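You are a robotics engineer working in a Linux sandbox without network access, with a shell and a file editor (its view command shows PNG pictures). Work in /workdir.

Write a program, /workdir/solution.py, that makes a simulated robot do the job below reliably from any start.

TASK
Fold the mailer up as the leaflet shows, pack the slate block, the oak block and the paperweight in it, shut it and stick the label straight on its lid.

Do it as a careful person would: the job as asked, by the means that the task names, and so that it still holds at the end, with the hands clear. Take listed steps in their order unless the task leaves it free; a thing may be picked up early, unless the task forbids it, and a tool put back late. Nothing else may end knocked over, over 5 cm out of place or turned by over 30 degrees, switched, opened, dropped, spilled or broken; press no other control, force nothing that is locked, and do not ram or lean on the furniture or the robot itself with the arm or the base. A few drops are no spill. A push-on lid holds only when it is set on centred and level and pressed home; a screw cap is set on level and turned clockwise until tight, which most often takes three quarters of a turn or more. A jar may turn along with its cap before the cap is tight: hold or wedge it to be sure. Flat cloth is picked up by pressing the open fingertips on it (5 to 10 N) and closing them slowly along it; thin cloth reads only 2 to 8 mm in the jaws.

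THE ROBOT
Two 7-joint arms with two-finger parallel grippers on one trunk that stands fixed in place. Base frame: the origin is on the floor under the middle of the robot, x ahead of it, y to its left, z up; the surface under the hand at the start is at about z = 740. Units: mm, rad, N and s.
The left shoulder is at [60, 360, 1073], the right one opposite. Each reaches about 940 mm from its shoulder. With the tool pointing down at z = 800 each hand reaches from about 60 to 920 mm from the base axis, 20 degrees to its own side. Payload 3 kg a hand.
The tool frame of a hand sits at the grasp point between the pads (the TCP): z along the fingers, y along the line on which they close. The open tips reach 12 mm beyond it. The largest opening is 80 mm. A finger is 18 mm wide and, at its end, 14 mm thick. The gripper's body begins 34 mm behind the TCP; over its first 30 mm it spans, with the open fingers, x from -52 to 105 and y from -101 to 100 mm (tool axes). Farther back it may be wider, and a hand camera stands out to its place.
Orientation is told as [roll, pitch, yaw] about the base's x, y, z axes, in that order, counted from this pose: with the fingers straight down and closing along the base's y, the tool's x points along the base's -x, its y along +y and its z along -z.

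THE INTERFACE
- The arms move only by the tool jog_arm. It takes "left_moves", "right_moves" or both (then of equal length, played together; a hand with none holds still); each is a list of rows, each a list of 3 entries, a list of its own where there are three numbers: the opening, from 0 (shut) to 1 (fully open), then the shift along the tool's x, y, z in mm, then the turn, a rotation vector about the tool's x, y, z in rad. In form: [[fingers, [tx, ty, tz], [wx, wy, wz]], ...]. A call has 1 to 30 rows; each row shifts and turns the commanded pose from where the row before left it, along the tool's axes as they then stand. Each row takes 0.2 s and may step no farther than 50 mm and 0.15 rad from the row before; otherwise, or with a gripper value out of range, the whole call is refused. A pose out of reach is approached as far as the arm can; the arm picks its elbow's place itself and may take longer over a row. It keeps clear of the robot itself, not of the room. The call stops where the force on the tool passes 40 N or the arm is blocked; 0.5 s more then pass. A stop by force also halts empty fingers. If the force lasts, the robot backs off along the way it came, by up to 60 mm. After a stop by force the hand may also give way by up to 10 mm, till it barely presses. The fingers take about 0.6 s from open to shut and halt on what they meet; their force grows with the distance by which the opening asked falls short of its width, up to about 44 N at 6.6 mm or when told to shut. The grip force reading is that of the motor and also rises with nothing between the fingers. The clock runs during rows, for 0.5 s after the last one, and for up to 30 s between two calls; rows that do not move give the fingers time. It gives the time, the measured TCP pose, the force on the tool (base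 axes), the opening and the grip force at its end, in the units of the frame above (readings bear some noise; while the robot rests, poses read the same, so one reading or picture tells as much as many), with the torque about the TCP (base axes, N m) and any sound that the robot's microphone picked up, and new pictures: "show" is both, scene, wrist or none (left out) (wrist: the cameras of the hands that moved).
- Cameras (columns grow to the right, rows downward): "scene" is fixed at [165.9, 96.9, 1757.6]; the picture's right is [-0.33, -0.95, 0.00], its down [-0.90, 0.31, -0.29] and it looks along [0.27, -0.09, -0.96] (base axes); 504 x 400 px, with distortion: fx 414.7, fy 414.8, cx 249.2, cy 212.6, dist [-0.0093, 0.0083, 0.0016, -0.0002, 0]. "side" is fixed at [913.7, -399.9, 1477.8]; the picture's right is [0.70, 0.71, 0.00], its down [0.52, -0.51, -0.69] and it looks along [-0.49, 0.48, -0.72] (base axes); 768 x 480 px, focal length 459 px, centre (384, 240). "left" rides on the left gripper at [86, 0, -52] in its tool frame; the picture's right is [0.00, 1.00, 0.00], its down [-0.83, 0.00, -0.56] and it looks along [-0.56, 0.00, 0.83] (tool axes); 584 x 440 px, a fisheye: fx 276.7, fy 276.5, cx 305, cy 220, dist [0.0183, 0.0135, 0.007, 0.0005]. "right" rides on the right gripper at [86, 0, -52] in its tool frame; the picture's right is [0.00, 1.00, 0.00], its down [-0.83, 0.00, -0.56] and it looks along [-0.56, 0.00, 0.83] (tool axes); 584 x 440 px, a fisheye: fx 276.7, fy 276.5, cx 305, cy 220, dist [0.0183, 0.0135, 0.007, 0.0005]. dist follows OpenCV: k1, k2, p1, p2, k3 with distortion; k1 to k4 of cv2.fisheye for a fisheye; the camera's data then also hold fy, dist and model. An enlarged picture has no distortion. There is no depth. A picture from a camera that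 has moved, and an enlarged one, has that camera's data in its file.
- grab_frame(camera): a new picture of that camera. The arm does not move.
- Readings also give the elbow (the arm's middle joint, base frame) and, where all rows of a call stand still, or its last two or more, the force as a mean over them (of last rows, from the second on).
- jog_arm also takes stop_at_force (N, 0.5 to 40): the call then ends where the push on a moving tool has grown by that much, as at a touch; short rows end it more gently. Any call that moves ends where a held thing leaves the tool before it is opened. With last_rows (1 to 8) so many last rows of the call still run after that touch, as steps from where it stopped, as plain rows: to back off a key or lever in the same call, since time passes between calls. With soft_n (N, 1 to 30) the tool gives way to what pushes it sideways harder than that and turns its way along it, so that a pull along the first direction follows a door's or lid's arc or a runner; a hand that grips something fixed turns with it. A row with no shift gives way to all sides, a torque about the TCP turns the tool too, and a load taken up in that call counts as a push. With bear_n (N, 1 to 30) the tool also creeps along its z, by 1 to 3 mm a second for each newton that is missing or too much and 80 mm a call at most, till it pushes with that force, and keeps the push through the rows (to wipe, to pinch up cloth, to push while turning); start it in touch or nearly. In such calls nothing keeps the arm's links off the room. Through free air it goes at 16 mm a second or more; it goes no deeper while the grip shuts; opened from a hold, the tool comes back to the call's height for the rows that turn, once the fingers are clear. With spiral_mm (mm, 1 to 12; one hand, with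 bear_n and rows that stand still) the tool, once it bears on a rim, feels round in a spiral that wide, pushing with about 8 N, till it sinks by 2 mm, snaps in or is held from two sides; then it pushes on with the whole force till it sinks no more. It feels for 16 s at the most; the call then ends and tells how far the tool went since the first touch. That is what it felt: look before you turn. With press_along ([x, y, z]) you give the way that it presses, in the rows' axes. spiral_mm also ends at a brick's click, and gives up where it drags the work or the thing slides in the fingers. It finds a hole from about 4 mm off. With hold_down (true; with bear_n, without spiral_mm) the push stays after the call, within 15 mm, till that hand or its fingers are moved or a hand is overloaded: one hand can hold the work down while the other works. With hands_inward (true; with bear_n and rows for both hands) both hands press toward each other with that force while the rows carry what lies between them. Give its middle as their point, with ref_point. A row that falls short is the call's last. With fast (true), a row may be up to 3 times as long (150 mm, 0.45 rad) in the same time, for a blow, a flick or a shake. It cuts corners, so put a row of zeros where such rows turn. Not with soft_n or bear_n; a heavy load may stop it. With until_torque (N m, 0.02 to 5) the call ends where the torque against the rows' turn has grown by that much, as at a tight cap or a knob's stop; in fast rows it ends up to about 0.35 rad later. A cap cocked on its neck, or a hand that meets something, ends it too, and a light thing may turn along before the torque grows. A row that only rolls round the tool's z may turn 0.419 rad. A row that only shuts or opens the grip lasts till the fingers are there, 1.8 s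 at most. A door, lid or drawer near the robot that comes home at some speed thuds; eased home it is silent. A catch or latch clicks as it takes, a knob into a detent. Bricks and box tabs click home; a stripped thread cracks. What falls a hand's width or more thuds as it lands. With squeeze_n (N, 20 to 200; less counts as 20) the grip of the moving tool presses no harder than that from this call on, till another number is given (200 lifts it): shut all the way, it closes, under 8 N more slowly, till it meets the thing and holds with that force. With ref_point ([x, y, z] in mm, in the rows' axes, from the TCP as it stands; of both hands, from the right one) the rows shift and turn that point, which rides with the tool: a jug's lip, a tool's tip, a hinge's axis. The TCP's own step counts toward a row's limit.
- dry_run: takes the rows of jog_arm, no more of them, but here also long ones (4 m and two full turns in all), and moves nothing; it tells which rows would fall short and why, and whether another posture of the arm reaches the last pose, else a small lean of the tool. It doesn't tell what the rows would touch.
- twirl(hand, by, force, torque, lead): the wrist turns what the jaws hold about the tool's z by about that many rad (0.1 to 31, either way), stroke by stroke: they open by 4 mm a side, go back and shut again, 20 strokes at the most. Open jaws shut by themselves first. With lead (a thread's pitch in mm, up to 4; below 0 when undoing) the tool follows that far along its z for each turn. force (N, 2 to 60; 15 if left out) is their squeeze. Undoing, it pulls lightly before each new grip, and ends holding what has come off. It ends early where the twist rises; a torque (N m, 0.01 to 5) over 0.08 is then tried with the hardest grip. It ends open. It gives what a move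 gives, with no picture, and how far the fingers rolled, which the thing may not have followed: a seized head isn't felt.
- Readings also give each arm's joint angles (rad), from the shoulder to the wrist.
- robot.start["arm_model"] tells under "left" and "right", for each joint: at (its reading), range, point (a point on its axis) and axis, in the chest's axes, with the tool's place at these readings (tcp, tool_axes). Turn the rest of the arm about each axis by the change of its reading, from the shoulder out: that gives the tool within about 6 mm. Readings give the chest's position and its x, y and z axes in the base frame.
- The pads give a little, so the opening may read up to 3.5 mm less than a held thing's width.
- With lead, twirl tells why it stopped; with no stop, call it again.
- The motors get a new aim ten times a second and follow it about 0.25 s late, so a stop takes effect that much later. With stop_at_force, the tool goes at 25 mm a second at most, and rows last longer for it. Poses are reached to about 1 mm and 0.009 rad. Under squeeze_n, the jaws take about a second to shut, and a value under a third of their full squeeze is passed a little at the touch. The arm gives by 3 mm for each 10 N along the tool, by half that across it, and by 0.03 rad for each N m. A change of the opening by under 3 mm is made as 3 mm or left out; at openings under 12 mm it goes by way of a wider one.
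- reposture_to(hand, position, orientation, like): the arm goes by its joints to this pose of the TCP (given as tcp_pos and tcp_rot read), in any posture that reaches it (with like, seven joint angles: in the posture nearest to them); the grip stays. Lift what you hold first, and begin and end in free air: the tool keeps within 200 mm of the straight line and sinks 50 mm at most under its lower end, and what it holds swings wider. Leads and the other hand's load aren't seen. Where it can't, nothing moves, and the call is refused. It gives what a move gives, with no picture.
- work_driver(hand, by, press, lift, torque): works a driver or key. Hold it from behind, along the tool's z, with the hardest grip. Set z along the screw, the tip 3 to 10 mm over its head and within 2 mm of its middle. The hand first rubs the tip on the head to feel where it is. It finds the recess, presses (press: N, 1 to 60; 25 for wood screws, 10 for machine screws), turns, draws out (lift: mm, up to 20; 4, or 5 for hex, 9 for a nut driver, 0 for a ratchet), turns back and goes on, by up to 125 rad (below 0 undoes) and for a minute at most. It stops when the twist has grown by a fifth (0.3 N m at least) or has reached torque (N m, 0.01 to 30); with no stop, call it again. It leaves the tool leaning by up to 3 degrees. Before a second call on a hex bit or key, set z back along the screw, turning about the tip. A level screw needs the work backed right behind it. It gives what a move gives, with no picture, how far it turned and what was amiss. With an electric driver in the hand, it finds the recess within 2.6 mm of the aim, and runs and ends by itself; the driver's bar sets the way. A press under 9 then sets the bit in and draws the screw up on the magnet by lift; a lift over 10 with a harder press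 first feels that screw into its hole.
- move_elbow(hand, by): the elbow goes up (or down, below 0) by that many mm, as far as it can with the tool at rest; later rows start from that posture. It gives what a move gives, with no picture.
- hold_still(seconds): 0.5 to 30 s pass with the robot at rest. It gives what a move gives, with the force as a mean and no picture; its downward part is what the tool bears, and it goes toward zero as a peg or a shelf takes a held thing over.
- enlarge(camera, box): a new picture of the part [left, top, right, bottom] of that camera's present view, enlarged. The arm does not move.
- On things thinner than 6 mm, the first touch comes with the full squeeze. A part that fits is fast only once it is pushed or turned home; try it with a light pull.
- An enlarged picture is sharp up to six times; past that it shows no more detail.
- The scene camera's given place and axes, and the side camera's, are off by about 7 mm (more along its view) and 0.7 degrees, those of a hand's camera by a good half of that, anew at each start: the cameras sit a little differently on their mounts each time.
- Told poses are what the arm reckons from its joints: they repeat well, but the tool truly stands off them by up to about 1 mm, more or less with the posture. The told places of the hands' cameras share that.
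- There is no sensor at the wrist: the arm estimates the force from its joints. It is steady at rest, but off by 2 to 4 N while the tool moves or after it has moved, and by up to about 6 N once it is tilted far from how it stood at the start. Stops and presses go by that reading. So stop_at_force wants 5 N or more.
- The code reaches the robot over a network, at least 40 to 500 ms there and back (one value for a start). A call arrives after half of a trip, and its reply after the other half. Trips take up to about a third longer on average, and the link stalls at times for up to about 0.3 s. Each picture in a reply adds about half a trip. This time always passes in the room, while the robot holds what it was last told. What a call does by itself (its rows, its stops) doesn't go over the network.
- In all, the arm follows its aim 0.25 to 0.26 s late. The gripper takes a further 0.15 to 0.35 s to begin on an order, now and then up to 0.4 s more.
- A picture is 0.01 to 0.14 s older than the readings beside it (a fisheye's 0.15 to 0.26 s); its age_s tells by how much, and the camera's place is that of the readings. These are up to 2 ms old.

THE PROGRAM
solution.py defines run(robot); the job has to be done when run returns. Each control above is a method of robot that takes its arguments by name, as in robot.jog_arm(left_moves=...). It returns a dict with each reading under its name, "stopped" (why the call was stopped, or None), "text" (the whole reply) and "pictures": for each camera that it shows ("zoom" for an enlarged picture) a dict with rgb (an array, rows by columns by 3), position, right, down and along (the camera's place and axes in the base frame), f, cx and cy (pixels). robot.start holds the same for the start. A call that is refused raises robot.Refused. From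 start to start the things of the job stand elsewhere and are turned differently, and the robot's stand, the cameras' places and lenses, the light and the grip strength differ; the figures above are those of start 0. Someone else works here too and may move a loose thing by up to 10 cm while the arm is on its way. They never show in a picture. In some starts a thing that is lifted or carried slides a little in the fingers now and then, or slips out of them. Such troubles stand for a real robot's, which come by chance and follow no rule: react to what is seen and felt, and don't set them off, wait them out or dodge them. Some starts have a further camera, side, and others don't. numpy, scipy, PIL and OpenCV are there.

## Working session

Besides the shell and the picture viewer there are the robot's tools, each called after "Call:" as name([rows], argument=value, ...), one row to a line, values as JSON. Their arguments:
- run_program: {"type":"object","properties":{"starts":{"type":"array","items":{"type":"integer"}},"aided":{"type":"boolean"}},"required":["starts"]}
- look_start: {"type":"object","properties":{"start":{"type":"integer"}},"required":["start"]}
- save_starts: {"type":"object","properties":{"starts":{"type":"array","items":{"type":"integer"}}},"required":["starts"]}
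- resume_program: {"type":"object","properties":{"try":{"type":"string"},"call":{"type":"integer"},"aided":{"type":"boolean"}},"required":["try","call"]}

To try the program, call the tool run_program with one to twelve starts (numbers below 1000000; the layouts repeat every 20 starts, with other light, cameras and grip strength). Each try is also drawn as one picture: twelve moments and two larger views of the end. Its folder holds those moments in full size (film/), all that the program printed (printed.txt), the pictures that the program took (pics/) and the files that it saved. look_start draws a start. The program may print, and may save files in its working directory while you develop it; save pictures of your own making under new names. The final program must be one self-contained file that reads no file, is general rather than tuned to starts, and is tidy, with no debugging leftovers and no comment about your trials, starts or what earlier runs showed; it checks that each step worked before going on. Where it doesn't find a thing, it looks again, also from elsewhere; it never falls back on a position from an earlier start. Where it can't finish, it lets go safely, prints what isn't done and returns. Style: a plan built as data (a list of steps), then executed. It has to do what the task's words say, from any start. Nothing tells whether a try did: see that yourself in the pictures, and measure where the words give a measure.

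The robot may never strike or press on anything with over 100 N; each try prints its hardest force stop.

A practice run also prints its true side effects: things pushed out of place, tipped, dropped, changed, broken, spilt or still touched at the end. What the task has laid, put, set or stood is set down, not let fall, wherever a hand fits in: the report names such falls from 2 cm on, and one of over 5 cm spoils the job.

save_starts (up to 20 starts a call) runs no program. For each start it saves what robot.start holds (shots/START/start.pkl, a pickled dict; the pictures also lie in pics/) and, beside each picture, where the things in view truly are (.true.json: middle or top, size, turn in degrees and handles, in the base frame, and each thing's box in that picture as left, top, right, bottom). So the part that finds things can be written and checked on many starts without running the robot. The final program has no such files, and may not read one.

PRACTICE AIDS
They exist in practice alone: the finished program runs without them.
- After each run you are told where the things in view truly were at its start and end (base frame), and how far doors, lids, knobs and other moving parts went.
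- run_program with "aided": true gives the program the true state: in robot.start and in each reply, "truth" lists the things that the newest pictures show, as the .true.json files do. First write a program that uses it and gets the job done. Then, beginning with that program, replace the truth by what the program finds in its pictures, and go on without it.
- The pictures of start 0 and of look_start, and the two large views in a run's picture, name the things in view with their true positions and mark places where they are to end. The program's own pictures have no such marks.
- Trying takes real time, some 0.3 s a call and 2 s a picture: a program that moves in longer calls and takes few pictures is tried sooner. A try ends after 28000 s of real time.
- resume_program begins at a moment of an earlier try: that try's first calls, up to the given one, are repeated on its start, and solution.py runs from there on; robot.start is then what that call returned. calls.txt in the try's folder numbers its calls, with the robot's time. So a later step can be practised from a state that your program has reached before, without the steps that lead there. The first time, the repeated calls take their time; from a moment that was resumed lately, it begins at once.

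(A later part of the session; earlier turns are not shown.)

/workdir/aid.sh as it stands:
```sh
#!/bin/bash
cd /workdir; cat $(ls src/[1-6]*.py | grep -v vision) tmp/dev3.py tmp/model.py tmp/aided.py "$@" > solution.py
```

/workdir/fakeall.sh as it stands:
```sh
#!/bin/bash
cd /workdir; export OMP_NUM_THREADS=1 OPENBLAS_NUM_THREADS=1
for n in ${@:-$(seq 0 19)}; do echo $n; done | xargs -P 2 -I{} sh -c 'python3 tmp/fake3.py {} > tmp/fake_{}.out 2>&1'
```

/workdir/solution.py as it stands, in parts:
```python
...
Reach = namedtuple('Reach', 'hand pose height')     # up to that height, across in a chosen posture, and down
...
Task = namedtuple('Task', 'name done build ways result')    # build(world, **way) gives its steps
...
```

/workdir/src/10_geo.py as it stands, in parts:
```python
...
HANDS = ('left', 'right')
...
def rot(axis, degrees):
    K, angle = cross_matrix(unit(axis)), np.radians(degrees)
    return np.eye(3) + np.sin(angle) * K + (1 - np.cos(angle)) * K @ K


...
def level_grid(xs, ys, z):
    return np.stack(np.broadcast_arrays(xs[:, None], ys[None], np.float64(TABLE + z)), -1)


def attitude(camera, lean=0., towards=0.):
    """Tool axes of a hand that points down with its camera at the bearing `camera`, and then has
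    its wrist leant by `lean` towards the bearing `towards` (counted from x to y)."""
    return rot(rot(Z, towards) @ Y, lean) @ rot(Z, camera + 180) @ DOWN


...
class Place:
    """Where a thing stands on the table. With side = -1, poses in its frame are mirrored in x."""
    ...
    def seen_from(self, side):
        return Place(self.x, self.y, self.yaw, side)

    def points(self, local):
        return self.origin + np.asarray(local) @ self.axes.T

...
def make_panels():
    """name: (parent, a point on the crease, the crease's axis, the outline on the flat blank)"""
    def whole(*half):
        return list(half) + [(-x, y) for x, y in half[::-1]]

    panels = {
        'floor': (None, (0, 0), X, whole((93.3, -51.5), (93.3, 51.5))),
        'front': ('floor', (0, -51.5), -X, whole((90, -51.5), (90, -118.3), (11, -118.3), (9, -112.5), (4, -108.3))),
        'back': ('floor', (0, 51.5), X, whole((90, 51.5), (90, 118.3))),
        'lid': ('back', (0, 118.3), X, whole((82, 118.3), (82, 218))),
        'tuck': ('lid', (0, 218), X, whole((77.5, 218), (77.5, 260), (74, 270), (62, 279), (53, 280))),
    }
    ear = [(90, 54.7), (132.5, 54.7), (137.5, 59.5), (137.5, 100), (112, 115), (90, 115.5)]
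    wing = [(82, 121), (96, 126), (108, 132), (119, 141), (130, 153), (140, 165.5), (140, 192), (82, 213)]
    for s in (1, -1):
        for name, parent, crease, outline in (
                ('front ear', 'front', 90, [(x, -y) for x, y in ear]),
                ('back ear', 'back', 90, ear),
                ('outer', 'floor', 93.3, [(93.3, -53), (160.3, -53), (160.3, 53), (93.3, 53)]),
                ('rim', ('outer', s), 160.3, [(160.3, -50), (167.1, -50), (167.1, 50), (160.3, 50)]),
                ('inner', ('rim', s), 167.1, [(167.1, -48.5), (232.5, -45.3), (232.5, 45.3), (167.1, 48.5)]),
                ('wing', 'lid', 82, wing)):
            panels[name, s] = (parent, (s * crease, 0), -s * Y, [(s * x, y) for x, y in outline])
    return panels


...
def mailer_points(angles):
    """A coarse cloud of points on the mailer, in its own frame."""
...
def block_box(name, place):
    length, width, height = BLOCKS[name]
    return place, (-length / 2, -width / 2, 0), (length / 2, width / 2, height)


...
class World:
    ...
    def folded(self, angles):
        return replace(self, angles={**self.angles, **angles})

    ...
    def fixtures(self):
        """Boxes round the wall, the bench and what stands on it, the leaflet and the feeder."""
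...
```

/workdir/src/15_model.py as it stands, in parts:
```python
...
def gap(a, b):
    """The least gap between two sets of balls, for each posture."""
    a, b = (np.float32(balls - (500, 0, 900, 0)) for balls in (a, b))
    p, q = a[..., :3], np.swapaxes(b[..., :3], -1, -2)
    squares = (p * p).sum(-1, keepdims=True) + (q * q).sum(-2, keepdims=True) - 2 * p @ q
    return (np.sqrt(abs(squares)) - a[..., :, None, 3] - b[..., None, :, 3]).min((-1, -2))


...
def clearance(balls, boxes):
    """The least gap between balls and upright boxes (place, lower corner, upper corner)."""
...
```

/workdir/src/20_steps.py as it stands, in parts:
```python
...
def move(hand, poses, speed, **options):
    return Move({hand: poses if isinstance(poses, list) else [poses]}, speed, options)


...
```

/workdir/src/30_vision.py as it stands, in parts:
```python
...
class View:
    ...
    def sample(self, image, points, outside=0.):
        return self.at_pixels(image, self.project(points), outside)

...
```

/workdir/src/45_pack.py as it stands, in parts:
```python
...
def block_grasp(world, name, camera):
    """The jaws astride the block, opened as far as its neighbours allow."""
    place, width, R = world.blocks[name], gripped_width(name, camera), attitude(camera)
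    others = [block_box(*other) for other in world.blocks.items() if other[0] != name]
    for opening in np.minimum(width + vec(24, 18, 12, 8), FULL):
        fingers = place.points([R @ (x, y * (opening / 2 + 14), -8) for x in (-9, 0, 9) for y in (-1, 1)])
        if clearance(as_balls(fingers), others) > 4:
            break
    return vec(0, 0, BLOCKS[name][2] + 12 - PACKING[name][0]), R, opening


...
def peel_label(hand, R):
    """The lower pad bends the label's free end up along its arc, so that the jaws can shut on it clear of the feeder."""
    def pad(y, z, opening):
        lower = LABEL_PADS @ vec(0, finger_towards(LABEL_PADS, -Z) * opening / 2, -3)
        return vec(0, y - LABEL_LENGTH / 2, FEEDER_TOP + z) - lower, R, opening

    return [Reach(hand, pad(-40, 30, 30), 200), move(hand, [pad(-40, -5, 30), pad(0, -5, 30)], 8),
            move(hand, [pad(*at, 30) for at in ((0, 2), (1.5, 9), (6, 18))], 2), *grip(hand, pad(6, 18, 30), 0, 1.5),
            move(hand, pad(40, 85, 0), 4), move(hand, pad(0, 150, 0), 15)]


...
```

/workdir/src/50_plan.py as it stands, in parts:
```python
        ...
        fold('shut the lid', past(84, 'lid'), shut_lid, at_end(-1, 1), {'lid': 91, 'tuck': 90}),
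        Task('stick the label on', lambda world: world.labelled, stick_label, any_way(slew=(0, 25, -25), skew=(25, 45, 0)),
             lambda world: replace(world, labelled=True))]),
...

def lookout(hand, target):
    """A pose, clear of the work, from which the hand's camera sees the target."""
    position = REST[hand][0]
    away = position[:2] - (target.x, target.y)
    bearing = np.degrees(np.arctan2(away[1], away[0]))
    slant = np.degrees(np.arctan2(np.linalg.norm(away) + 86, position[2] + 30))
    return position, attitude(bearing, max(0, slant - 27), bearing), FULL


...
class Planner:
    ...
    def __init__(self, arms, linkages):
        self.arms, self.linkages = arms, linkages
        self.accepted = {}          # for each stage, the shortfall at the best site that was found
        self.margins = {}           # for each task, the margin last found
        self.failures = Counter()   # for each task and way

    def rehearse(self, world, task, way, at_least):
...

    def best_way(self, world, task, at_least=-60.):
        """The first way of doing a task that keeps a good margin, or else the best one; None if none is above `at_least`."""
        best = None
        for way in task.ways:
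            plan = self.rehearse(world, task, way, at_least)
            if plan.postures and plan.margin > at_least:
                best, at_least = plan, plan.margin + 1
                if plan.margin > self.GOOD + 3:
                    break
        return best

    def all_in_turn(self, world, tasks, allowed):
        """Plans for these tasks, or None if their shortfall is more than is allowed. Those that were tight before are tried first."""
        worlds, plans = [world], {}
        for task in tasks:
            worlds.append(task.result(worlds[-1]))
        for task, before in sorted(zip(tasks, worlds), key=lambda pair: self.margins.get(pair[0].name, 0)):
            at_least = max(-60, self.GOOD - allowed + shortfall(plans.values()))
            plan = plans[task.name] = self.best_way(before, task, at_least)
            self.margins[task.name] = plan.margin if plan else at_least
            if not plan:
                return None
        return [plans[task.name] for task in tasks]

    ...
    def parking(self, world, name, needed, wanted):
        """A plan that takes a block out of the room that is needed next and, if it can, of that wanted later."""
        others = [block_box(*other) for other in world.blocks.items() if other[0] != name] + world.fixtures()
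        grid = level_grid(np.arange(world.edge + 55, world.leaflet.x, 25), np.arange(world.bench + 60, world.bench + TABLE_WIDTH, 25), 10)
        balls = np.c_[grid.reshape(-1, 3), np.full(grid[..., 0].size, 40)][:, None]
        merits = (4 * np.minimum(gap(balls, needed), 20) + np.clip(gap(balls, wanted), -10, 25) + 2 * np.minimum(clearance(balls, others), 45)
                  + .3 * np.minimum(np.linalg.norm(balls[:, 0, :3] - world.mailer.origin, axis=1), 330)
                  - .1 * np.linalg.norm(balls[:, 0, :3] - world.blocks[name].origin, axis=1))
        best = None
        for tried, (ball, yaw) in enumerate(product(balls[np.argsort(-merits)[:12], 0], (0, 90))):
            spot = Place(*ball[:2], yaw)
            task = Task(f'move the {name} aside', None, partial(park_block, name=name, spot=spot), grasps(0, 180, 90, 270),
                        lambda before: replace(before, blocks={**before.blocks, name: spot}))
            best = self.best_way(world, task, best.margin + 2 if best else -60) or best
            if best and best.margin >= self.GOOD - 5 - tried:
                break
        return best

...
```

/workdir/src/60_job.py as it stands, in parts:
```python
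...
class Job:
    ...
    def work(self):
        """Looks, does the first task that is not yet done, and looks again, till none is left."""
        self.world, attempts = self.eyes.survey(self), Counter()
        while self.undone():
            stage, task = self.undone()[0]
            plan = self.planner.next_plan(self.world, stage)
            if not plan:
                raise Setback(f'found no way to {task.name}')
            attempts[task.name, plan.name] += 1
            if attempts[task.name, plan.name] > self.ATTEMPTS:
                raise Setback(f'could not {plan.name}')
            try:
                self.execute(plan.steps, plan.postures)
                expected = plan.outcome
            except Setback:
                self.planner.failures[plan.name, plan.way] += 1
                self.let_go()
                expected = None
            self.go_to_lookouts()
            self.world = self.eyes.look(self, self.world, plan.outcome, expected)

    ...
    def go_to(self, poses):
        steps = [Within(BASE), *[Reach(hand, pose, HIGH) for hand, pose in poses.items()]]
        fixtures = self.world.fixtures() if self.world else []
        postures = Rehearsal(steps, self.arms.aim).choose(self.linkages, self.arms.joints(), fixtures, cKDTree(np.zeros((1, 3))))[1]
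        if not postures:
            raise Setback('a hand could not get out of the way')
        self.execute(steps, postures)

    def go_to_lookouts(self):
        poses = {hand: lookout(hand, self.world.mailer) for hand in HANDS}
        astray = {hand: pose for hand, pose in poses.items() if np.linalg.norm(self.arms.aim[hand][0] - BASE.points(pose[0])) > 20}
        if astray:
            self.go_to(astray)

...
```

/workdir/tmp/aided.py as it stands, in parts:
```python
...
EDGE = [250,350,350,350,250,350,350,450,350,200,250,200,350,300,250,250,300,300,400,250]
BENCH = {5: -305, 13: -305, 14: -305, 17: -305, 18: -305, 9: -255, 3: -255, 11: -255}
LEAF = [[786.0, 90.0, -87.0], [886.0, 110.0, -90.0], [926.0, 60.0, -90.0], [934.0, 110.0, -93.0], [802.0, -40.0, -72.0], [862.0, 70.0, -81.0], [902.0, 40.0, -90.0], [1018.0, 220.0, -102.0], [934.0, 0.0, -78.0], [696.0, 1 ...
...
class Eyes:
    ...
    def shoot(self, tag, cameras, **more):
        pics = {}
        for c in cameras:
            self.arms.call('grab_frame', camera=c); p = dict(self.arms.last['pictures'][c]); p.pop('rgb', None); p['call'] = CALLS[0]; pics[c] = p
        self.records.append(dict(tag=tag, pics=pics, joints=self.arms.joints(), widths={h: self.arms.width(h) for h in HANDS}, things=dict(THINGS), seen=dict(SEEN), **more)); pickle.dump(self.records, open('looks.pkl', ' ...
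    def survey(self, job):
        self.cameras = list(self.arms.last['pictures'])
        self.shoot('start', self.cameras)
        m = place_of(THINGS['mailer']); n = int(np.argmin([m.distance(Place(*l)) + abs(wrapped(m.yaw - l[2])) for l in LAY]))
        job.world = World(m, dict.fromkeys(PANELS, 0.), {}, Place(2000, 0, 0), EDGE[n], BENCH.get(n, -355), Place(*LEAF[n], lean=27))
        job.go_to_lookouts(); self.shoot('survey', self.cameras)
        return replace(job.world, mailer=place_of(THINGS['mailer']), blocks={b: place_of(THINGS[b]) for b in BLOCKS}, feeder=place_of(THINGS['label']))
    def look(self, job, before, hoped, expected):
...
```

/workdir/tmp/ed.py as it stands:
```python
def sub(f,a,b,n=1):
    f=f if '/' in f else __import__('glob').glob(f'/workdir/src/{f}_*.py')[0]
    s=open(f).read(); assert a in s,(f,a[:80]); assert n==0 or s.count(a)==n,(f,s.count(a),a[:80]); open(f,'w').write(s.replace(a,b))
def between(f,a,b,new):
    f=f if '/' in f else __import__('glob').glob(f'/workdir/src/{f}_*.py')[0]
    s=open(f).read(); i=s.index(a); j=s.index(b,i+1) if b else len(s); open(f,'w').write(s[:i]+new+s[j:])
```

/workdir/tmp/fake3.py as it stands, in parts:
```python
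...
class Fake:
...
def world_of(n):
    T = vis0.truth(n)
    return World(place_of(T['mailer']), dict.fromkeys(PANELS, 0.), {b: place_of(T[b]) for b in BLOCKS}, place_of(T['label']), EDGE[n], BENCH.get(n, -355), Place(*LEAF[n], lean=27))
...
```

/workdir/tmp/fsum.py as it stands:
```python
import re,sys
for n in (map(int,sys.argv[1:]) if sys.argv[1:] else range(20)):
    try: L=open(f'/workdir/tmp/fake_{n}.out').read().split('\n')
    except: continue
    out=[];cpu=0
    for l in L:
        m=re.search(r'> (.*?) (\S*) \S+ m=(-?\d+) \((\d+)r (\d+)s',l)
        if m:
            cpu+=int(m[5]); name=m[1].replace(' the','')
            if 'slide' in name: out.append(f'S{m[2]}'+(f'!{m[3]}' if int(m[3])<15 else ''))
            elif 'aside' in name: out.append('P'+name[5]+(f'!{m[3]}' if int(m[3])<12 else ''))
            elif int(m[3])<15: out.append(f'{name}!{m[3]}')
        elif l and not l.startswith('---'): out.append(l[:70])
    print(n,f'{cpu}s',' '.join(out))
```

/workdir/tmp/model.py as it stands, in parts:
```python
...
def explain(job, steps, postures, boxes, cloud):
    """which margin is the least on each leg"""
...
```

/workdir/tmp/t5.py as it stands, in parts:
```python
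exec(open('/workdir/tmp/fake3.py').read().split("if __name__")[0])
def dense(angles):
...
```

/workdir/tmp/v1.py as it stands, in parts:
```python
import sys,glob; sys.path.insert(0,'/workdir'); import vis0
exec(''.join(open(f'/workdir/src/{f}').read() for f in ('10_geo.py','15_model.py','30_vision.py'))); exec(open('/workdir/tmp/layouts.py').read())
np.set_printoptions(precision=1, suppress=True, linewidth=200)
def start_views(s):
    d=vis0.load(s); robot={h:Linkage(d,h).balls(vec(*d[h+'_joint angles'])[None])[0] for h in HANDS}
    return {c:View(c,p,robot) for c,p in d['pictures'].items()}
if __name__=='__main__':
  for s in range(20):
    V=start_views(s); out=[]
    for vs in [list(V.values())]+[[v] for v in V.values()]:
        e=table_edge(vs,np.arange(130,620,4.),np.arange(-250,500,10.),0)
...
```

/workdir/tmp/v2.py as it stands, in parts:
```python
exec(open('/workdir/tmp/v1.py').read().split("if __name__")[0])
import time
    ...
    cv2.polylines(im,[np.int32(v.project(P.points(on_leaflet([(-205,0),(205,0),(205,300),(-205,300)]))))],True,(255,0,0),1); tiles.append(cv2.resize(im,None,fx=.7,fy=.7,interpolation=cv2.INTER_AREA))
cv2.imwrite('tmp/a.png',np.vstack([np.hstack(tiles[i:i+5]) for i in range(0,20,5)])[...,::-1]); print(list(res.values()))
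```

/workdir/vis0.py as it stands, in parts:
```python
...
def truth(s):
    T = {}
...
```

```bash
cd /workdir && grep -A4 'pack slate\|pack the slate' tmp/fake_8.log | cut -c1-220; grep -A6 'stick' tmp/fake_14.log | cut -c1-250; cat tmp/fake_14.out | cut -c1-200; python3 -c "
import vis0
for s in range(20): t=vis0.truth(s)['label']; print(s,t['centre'][:2],t['yaw'],end='; ')"
```

```text
0 t=498 (555,78,-90) [F=89 B=89 rI=90 lI=90] > pack the slate block  r,0,140.0 m=-4 (386r 12s)
       right1 {'cloud': 18} q=[0.0, 0.6, 0.2, 1.3, -0.1, 1.3, -3.0]
       hands vs boxes [320, -18, 2, 109, 151]
0 t=533 (555,78,-90) [F=89 B=89 rI=90 lI=90] > pack the oak block  r,0,140.0 m=16 (58r 6s)
       right1 {'cloud': 16} q=[0.4, 0.5, -0.1, 1.5, 0.1, 1.2, -2.9]
0 t=864 (460,50,-102) [F=89 B=89 L=91 K=90 rI=90 rLw=88 lI=90 lLw=88] > stick the label on  -1,r,l,25,25 m=-50 (36r 1s)
       left1 {'box0': -50, 'way box0': -31} q=[0.2, -0.5, -0.7, 2.9, 2.2, 0.2, 1.5]
       left9 {'way box0': 16} q=[1.8, 0.1, -1.0, 2.5, -1.3, 0.8, 0.3]
       hands vs boxes [-45, 183, 159, 197, 6]
--- layout 14
0 t=6 (364,50,-78) [] > loosen the front wall  1,l,r,0 m=25 (1r 0s)
0 t=45 (364,50,-78) [F=14] > raise the front wall  1,l,r,0,1 m=25 (1r 0s)
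0 t=88 (364,50,-78) [F=80] > raise the back wall  -1,r,l m=20 (2r 1s)
0 t=161 (364,50,-78) [F=80 B=75] > move the oak block aside ['(680,155,0)'] l,180,140.0 m=25 (32r 14s)
0 t=189 (364,50,-78) [F=80 B=75] > slide the mailer (475,120,-78) -1,r m=25 (26r 11s)
0 t=209 (475,120,-78) [F=80 B=75] > fold the right ears in  1,l,r m=25 (3r 1s)
0 t=270 (475,120,-78) [F=80 B=75 rFe=87 rBe=87] > raise the right side  1,l,r m=21 (2r 1s)
0 t=308 (475,120,-78) [F=80 B=75 rFe=87 rBe=87 rO=38] > roll the right side in  1,l,r m=25 (1r 0s)
0 t=353 (475,120,-78) [F=89 B=89 rI=90] > slide the mailer (460,80,-78) 1,l m=25 (40r 13s)
0 t=371 (460,80,-78) [F=89 B=89 rI=90] > fold the left ears in  -1,r,l m=25 (3r 1s)
0 t=432 (460,80,-78) [F=89 B=89 rI=90 lFe=87 lBe=87] > raise the left side  -1,r,l m=25 (2r 1s)
0 t=470 (460,80,-78) [F=89 B=89 rI=90 lFe=87 lBe=87 lO=38] > roll the left side in  -1,r,l m=17 (1r 0s)
0 t=515 (460,80,-78) [F=89 B=89 rI=90 lI=90] > slide the mailer (460,50,-102) 1,l m=24 (2077r 126s)
0 t=534 (460,50,-102) [F=89 B=89 rI=90 lI=90] > pack the slate block  r,0,300.0 m=18 (66r 5s)
0 t=567 (460,50,-102) [F=89 B=89 rI=90 lI=90] > pack the oak block  l,0,300.0 m=16 (58r 5s)
0 t=603 (460,50,-102) [F=89 B=89 rI=90 lI=90] > pack the paperweight  l,0,300.0 m=18 (50r 4s)
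0 t=635 (460,50,-102) [F=89 B=89 rI=90 lI=90] > crease the tuck  1,r,l m=25 (42r 4s)
0 t=677 (460,50,-102) [F=89 B=89 K=42 rI=90 lI=90] > crease the lid  1,l m=25 (41r 3s)
0 t=706 (460,50,-102) [F=89 B=89 L=35 K=36 rI=90 lI=90] > crease the left wing  -1,r,l m=19 (1r 0s)
0 t=743 (460,50,-102) [F=89 B=89 L=28 K=36 rI=90 lI=90 lLw=34] > crease the right wing  1,l,r m=25 (1r 0s)
0 t=779 (460,50,-102) [F=89 B=89 L=26 K=36 rI=90 rLw=34 lI=90 lLw=34] > put the wings in  1,l,r m=25 (1r 0s)
0 t=806 (460,50,-102) [F=89 B=89 L=39 K=40 rI=90 rLw=88 lI=90 lLw=88] > shut the lid  -1,r,l m=25 (1r 0s)
0 t=864 (460,50,-102) [F=89 B=89 L=91 K=90 rI=90 rLw=88 lI=90 lLw=88] > stick the label on  -1,r,l,25,25 m=-50 (36r 1s)
0 [548.0, 406.0] -72.0; 1 [641.0, 435.0] -90.0; 2 [689.0, 335.0] -80.0; 3 [565.0, 516.0] -92.0; 4 [566.0, 387.0] -122.0; 5 [720.0, 420.0] -122.0; 6 [742.0, 436.0] -100.0; 7 [755.0, 388.0] -102.0; 8 [692.0, 383.0] -107.0; 9 [448.0, 459.0] -52.0; 10 [622.0, 342.0] -64.0; 11 [536.0, 454.0] -116.0; 12 [695.0, 438.0] -115.0; 13 [643.0, 427.0] -67.0; 14 [430.0, 490.0] -124.0; 15 [612.0, 353.0] -58.0; 16 [697.0, 447.0] -111.0; 17 [543.0, 395.0] -82.0; 18 [647.0, 379.0] -83.0; 19 [545.0, 410.0] -78.0; 
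```

```bash
cd /workdir && cat > tmp/v4.py <<'E'
exec(open('/workdir/tmp/v1.py').read().split("if __name__")[0])
tiles=[]
for s in map(int,sys.argv[1:]):
    V=start_views(s)
    for c in ('scene','left'):
        im=np.uint8(V[c].sample(V[c].rgb,level_grid(np.arange(950,100,-2.5),np.arange(750,-450,-2.5),0))).copy()
        for y in (640,590,540,-250,-300,-350): cv2.line(im,(int((750-y)/2.5),0),(int((750-y)/2.5),30),(255,0,0),1); cv2.line(im,(int((750-y)/2.5),200),(int((750-y)/2.5),230),(255,0,0),1)
        cv2.putText(im,str(s),(3,14),0,.5,(255,255,0),1); tiles.append(im)
cv2.imwrite('tmp/a.png',np.vstack([np.hstack(tiles[i:i+4]) for i in range(0,len(tiles),4)])[...,::-1])
E
python3 tmp/v4.py 14 17 18 10 11 12
```

```text
(no output)
```

View /workdir/tmp/a.png

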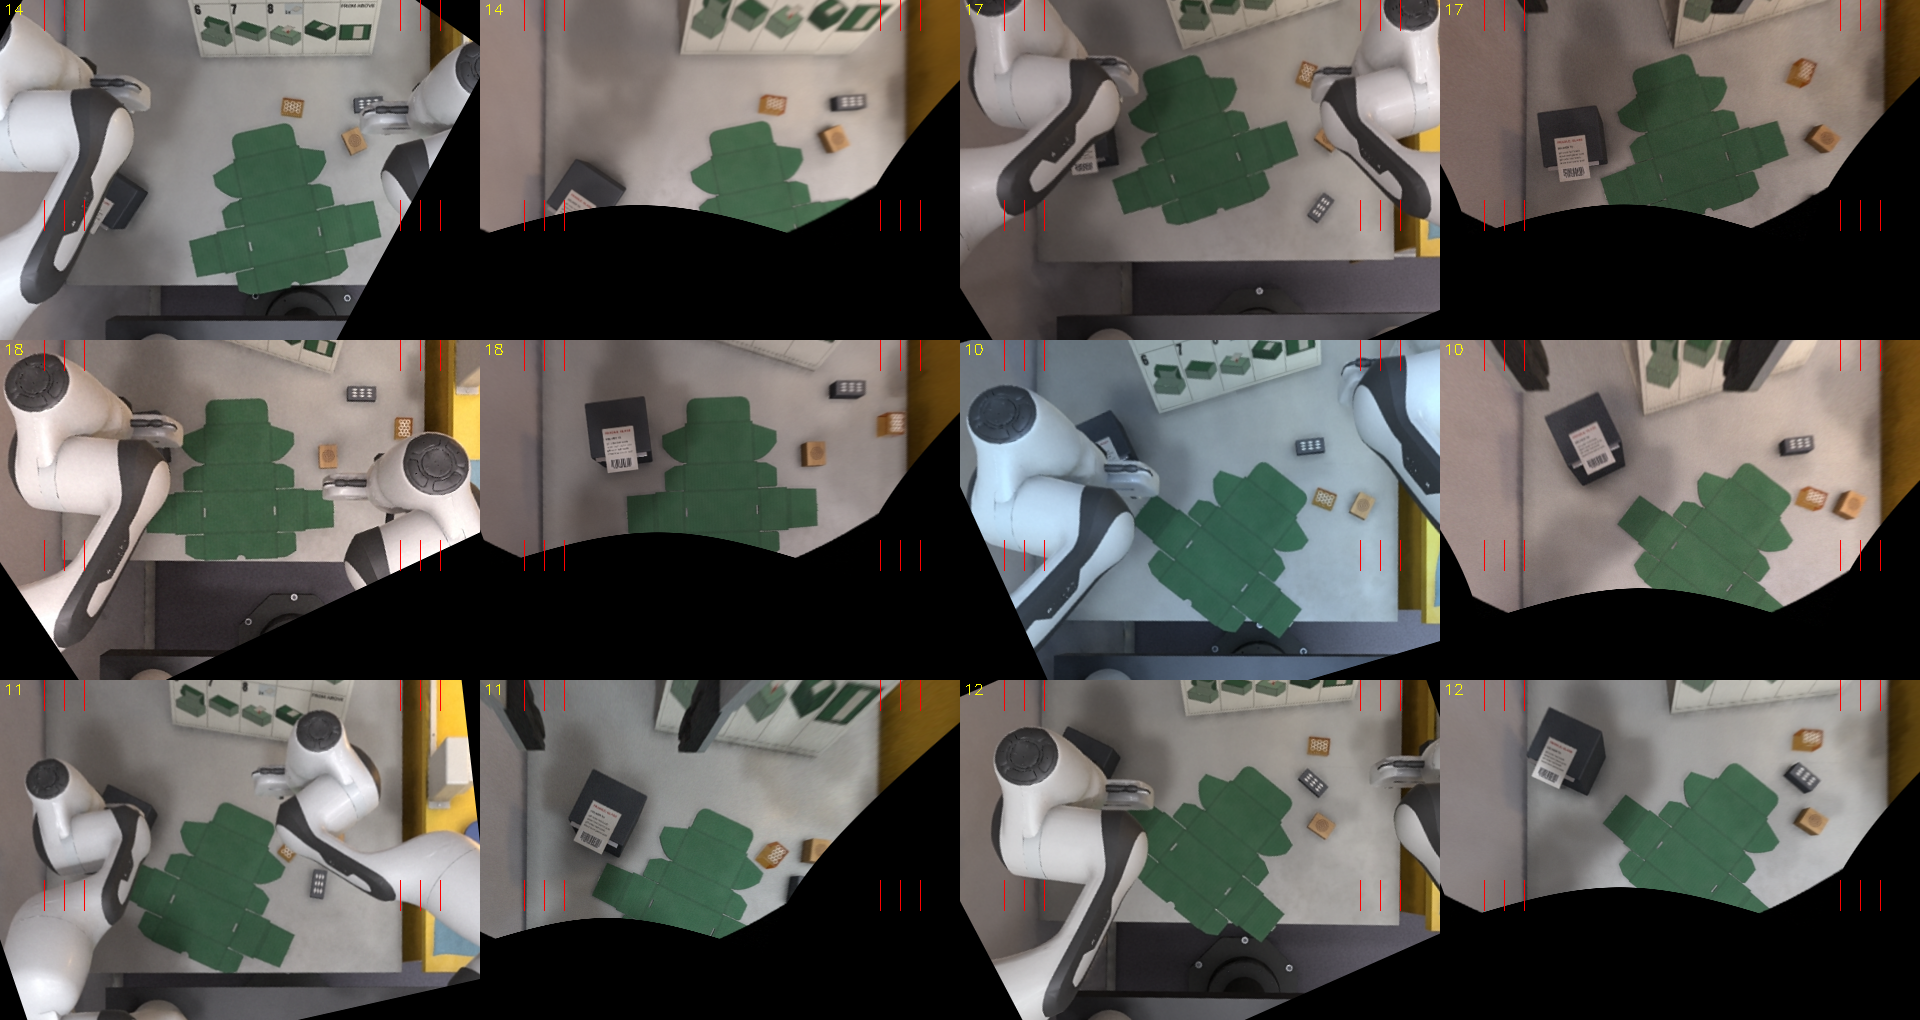

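```bash
cd /workdir && python3 - <<'E'
exec(open('tmp/ed.py').read())
sub('45',"Reach(hand, pad(-40, 30, 30), 200), move(hand, [pad(-40, -5, 30), pad(0, -5, 30)], 8)","Reach(hand, pad(-24, 30, 30), 200), move(hand, [pad(-24, -5, 30), pad(0, -5, 30)], 8)")
sub('50',"slew=(0, 25, -25)","slew=(0, 25, -25, 50, -50)")
sub('./tmp/aided.py',"17: -305, ","")
between('50','    def best_way','    def all_in_turn','''    def best_way(self, world, task, at_least=-60.):
        """The first way of doing a task that keeps a good margin, or else the best one; None if none is above `at_least`.
        The way that was best before is tried first, and is kept if what limits it has not changed."""
        best, (known_way, known_margin) = None, self.known.get(task.name, (None, np.inf))
        for way in sorted(task.ways, key=lambda way: str(way) != known_way):
            plan = self.rehearse(world, task, way, at_least)
            if plan.postures and plan.margin > at_least:
                best, at_least = plan, plan.margin + 1
                self.known[task.name] = plan.way, plan.margin
            if plan.way == known_way and abs(plan.margin - known_margin) < .1 or best and best.margin > self.GOOD + 3:
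                break
        return best

''')
sub('50',"        self.margins = {}           # for each task, the margin last found\n","        self.known = {}             # for each task, the best way last found and its margin\n        self.refusals = Counter()   # for each task, how often it has ruled out a site\n")
sub('50',"key=lambda pair: self.margins.get(pair[0].name, 0))","key=lambda pair: -self.refusals[pair[0].name])")
sub('50','''            self.margins[task.name] = plan.margin if plan else at_least
            if not plan:
''','''            if not plan:
                self.refusals[task.name] += 1
''')
sub('50',"""        others = [block_box(*other) for other in world.blocks.items() if other[0] != name] + world.fixtures()
""","""        others = [block_box(*other) for other in world.blocks.items() if other[0] != name]
""")
sub('50',"""+ np.clip(gap(balls, wanted), -10, 25) + 2 * np.minimum(clearance(balls, others), 45)
""","""+ np.clip(gap(balls, wanted), -10, 25)
                  + 3 * np.minimum(clearance(balls, others), 25) + 1.5 * np.minimum(clearance(balls, world.fixtures()), 75)
""")
E
time ./fakeall.sh 14 8; python3 tmp/fsum.py 8 14; grep -A6 'stick' tmp/fake_14.log | cut -c1-250
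```

```text
8 19s Ps Po raise right side!13
14 93s Po S(475,120,-78) S(460,80,-78) S(460,50,-102) stick label on!-41
0 t=859 (460,50,-102) [F=89 B=89 L=91 K=90 rI=90 rLw=88 lI=90 lLw=88] > stick the label on  -1,r,l,25,45 m=-41 (1r 0s)
       left1 {'box0': -41, 'way box0': -22} q=[0.2, -0.5, -0.7, 2.9, 2.3, 0.2, 1.5]
       left9 {'hands': 23, 'way box0': 13} q=[1.8, 0.1, -1.0, 2.5, -1.3, 0.8, 0.3]
       right11 {'hands': 23} q=[0.3, 0.3, 0.2, 2.1, 0.9, 1.0, -2.2]
       hands vs boxes [-36, 147, 120, 240, 6]
real	1m38.510s
user	2m0.723s
sys	0m0.817s
```

```bash
cd /workdir && cat > tmp/t6.py <<'E'
import sys; A=sys.argv[1:]; sys.argv=sys.argv[:1]
exec(open('/workdir/tmp/fake3.py').read().split("if __name__")[0])
for N in map(int,A):
    job=Job(Fake(N)); w=world_of(N); job.world=w=replace(w,mailer=Place(480,40,-90)).folded({'front':90,'back':90,'lid':90,'tuck':90,**{(k,s):90 for k in('outer','rim','inner','wing','front ear','back ear') for s in (1,-1)}}); job.go_to_lookouts()
    for pitch in (45,30,60):
      for side in (1,-1):
        out=[]
        for slew in (-75,-60,-45,-30,-15,0,15,30,45,60,75):
            LABEL_PADS=rot(X,pitch)@attitude(0)
            t=Task('x',None,lambda world,**k:[Aloof(world.feeder.seen_from(side)),*peel_label('left',LABEL_PADS@rot(Y,slew))],[{}],lambda w:w)
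            p=job.planner.rehearse(w,t,{},-200); out.append(f'{p.margin:4.0f}/{clearance(p.reach,w.fixtures())+14:<4.0f}')
        print(N,pitch,side,' '.join(out))
E
python3 tmp/t6.py 14 4 12 16
```

```text
14 45 1  -17/13   -999/20   -999/20    -38/20    -49/-3    -60/-59  -108/-108 -148/-148 -174/-174 -186/-186 -183/-183
14 45 -1 -183/-183 -186/-186 -174/-174 -148/-148 -108/-108 -105/-59  -100/-30   -54/-17  -999/2    -999/10    -11/0   
14 30 1  -21/9     -77/12    -52/12      1/12    -12/13    -35/-30   -80/-80  -122/-122 -153/-153 -171/-171 -175/-175
14 30 -1 -175/-175 -171/-171 -153/-153 -122/-122  -80/-80   -72/-30   -96/-20   -36/-5    -40/12     -2/7     -16/1   
14 60 1  -14/16   -999/23   -999/23    -52/24    -73/-26   -85/-82  -131/-131 -168/-168 -191/-191 -199/-199 -190/-190
14 60 -1 -190/-190 -199/-199 -191/-191 -168/-168 -131/-131 -109/-82   -85/-39   -92/-27  -999/-9   -999/13   -999/0   
4 45 1   13/13     20/20     20/20     -2/20     20/20     -1/1     -50/-50   -91/-91  -119/-119 -133/-133 -132/-132
4 45 -1 -132/-132 -133/-133 -119/-119  -91/-91   -62/-50   -54/1     -36/20    -27/20     20/20     10/10      0/0   
4 30 1    9/9      12/12     12/12     12/12     13/13     13/13    -23/-23   -67/-67   -99/-99  -119/-119 -124/-124
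4 30 -1 -124/-124 -119/-119  -99/-99   -67/-67   -23/-23   -34/13    -49/13     -3/12     12/12      7/7       1/1   
4 60 1   16/16     23/23    -82/23    -52/24      5/24    -33/-21   -71/-71  -110/-110 -135/-135 -145/-145 -139/-139
4 60 -1 -184/-139 -193/-145 -177/-135 -174/-110 -203/-71   -21/-21   -48/16   -206/24    -73/23     13/13      0/0   
12 45 1   13/13     20/20     13/20     20/20     20/20    -31/-26   -81/-81  -127/-127 -162/-162 -182/-182 -186/-186
12 45 -1 -186/-186 -182/-182 -162/-162 -127/-127  -81/-81   -40/-29   -43/-19   -43/-2      4/20     10/10      0/0   
12 30 1    9/9      12/12     12/12     12/12     13/13    -12/-4    -59/-59  -108/-108 -146/-146 -170/-170 -180/-180
12 30 -1 -180/-180 -170/-170 -146/-146 -108/-108  -59/-59   -23/-23   -11/-11    -2/7      12/12      7/7       1/1   
12 60 1   16/16     20/23     14/23    -39/24      6/17    -51/-44   -98/-98  -143/-143 -174/-174 -191/-191 -192/-192
12 60 -1 -192/-192 -191/-191 -174/-174 -161/-143 -197/-98   -71/-44   -29/-25  -205/-10     8/11     13/13      0/0   
16 45 1   13/13     20/20     11/20     20/20     20/20    -27/-20   -77/-77  -126/-126 -164/-164 -187/-187 -195/-195
16 45 -1 -195/-195 -187/-187 -164/-164 -126/-126  -77/-77   -34/-34   -43/-22   -40/-4     19/19     10/10      0/0   
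16 30 1    9/9      12/12     12/12     12/12     13/13    -11/-2    -59/-59  -110/-110 -150/-150 -178/-178 -190/-190
16 30 -1 -190/-190 -178/-178 -150/-150 -110/-110  -59/-59   -29/-29   -16/-16    -8/4      12/12      7/7       1/1   
16 60 1   16/16     23/23     17/23    -40/24     12/24    -39/-35   -92/-92  -139/-139 -175/-175 -195/-195 -200/-200
16 60 -1 -200/-200 -195/-195 -175/-175 -166/-139 -200/-92   -68/-39   -28/-28  -175/-11    11/11     13/13      0/0   
```

```bash
cd /workdir && cat > tmp/t6.py <<'E'
import sys; A=sys.argv[1:]; sys.argv=sys.argv[:1]
exec(open('/workdir/tmp/fake3.py').read().split("if __name__")[0])
N=14
job=Job(Fake(N)); w=world_of(N); job.world=w=replace(w,mailer=Place(480,40,-90)).folded({'front':90,'back':90,'lid':90,'tuck':90,**{(k,s):90 for k in('outer','rim','inner','wing','front ear','back ear') for s in (1,-1)}}); job.go_to_lookouts()
print(job.linkages['left'].range)
for pitch,side,slew in ((45,1,-30),(45,1,-15),(45,1,-75),(45,1,-90),(45,1,-105),(45,-1,75),(45,-1,90),(38,1,-30),(38,1,-20),(30,1,-30),(30,1,-22),(30,-1,60),(38,-1,66)):
            LABEL_PADS=rot(X,pitch)@attitude(0)
            t=Task('x',None,lambda world,**k:[Aloof(world.feeder.seen_from(side)),*peel_label('left',LABEL_PADS@rot(Y,slew))],[{}],lambda w:w)
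            p=job.planner.rehearse(w,t,{},-200); print(pitch,side,slew,f'{p.margin:4.0f}/{clearance(p.reach,w.fixtures())+14:<4.0f}', p.postures and explain(job,p.steps,p.postures,w.fixtures(),cKDTree(w.mailer.points(mailer_points(w.angles)))))
E
python3 tmp/t6.py
```

```text
[[-2.9  2.9]
 [-1.7  1.7]
 [-2.9  2.9]
 [ 0.1  3. ]
 [-2.9  2.9]
 [-0.6  3.1]
 [-3.6  2.1]]
45 1 -30  -38/20   ["left1 {'box0': -38, 'way box0': -11} q=[0.1, -0.5, -0.6, 2.9, 2.5, 0.2, -1.9]", "left9 {'box0': 10, 'way box0': -13} q=[0.6, -0.7, -0.6, 2.7, -0.0, 0.9, -1.3]"]
45 1 -15  -49/-3   ["left1 {'q4': 7, 'box0': -49, 'way box0': -19} q=[-0.1, -0.4, -0.4, 2.9, 1.6, 0.4, -1.0]", "left9 {'way q4': 18, 'way box0': 1} q=[-0.2, -0.6, 0.2, 2.7, 0.5, 1.1, -1.7]"]
45 1 -75  -17/13   ["left1 {'q5': -12, 'self': 15, 'way table': -17, 'way box4': 10} q=[1.8, 1.3, -1.4, 2.9, -2.6, 0.3, -1.3]"]
45 1 -90  -19/-6   ["left1 {'q4': 15, 'way table': -19, 'way self': 19, 'way box4': -14} q=[1.8, 1.3, -1.4, 2.9, -1.9, 0.3, -2.0]"]
45 1 -105  -32/-32  ["left1 {'q4': 4, 'table': -7, 'self': 7} q=[0.5, 0.2, -0.3, 2.9, -1.8, 1.7, -2.4]", "left9 {'way q4': 15, 'way self': 19} q=[0.2, -0.6, -0.2, 2.7, 0.3, 1.0, -1.5]"]
45 -1 75  -11/0    ["left1 {'q4': 14, 'self': 15, 'way q4': 23, 'way box4': -11} q=[1.8, 1.1, -1.5, 3.0, -2.5, 0.5, 1.5]"]
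45 -1 90   -6/-6   ["left1 {'q4': 11, 'self': 20, 'way self': 16, 'way box4': 5} q=[1.8, 1.2, -1.4, 2.9, -1.9, 0.4, 1.1]", "left9 {'way q4': 24} q=[2.1, 0.9, -2.3, 2.6, 1.0, 1.5, -2.1]"]
38 1 -30  -35/17   ["left1 {'q5': 5, 'box0': -35, 'way box0': -8} q=[0.1, -0.4, -0.6, 2.8, 2.6, 0.1, -2.0]", "left9 {'way box0': -21} q=[0.2, -0.6, -0.2, 2.7, 0.3, 1.0, -1.5]"]
38 1 -20  -35/17   ["left1 {'q4': 1, 'box0': -35, 'strain': -23, 'sv': 3, 'way box0': 7} q=[0.0, -0.4, -0.5, 2.9, 1.8, 0.1, -1.1]", "left9 {'way q4': 14, 'way box0': 17} q=[-0.2, -0.6, 0.2, 2.7, 0.5, 1.1, -1.7]"]
30 1 -30    1/12   ["left1 {'q4': 1, 'sv': 15, 'way q4': 24} q=[-1.2, -0.7, 1.0, 3.0, 2.1, 0.5, -0.9]", "left9 {'way q4': 14} q=[-0.2, -0.6, 0.2, 2.7, 0.5, 1.1, -1.7]"]
30 1 -22    6/13   ["left1 {'q4': 12, 'box0': 22, 'strain': 12, 'sv': 6, 'way q4': 23} q=[-1.3, -0.7, 1.0, 3.0, 1.8, 0.7, -0.7]", "left9 {'way q4': 24} q=[-0.2, -0.6, 0.2, 2.7, 0.5, 1.1, -1.7]"]
30 -1 60   -2/7    ["left1 {'q5': -2, 'self': 19, 'box0': 5, 'way q4': 20, 'way box4': 13} q=[2.2, 0.5, -2.4, 3.0, -2.7, 0.5, 0.7]"]
38 -1 66 -999/5    None
```

```bash
cd /workdir && python3 - <<'E'
exec(open('tmp/ed.py').read())
sub('50','def lookout(hand, target):','def lookout(hand, target, roll=0):')
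sub('50','attitude(bearing, max(0, slant - 27), bearing)','attitude(bearing + roll, max(0, slant - 27), bearing)')
sub('./tmp/aided.py',"        job.go_to_lookouts(); self.shoot('survey', self.cameras)\n","""        for roll in (-75, 75):
            job.go_to({h: lookout(h, m, roll) for h in HANDS}); self.shoot('roll', HANDS)
        job.go_to({h: lookout(h, m) for h in HANDS}); self.shoot('survey', self.cameras)
""")
E
./aid.sh
```

```text
(no output)
```

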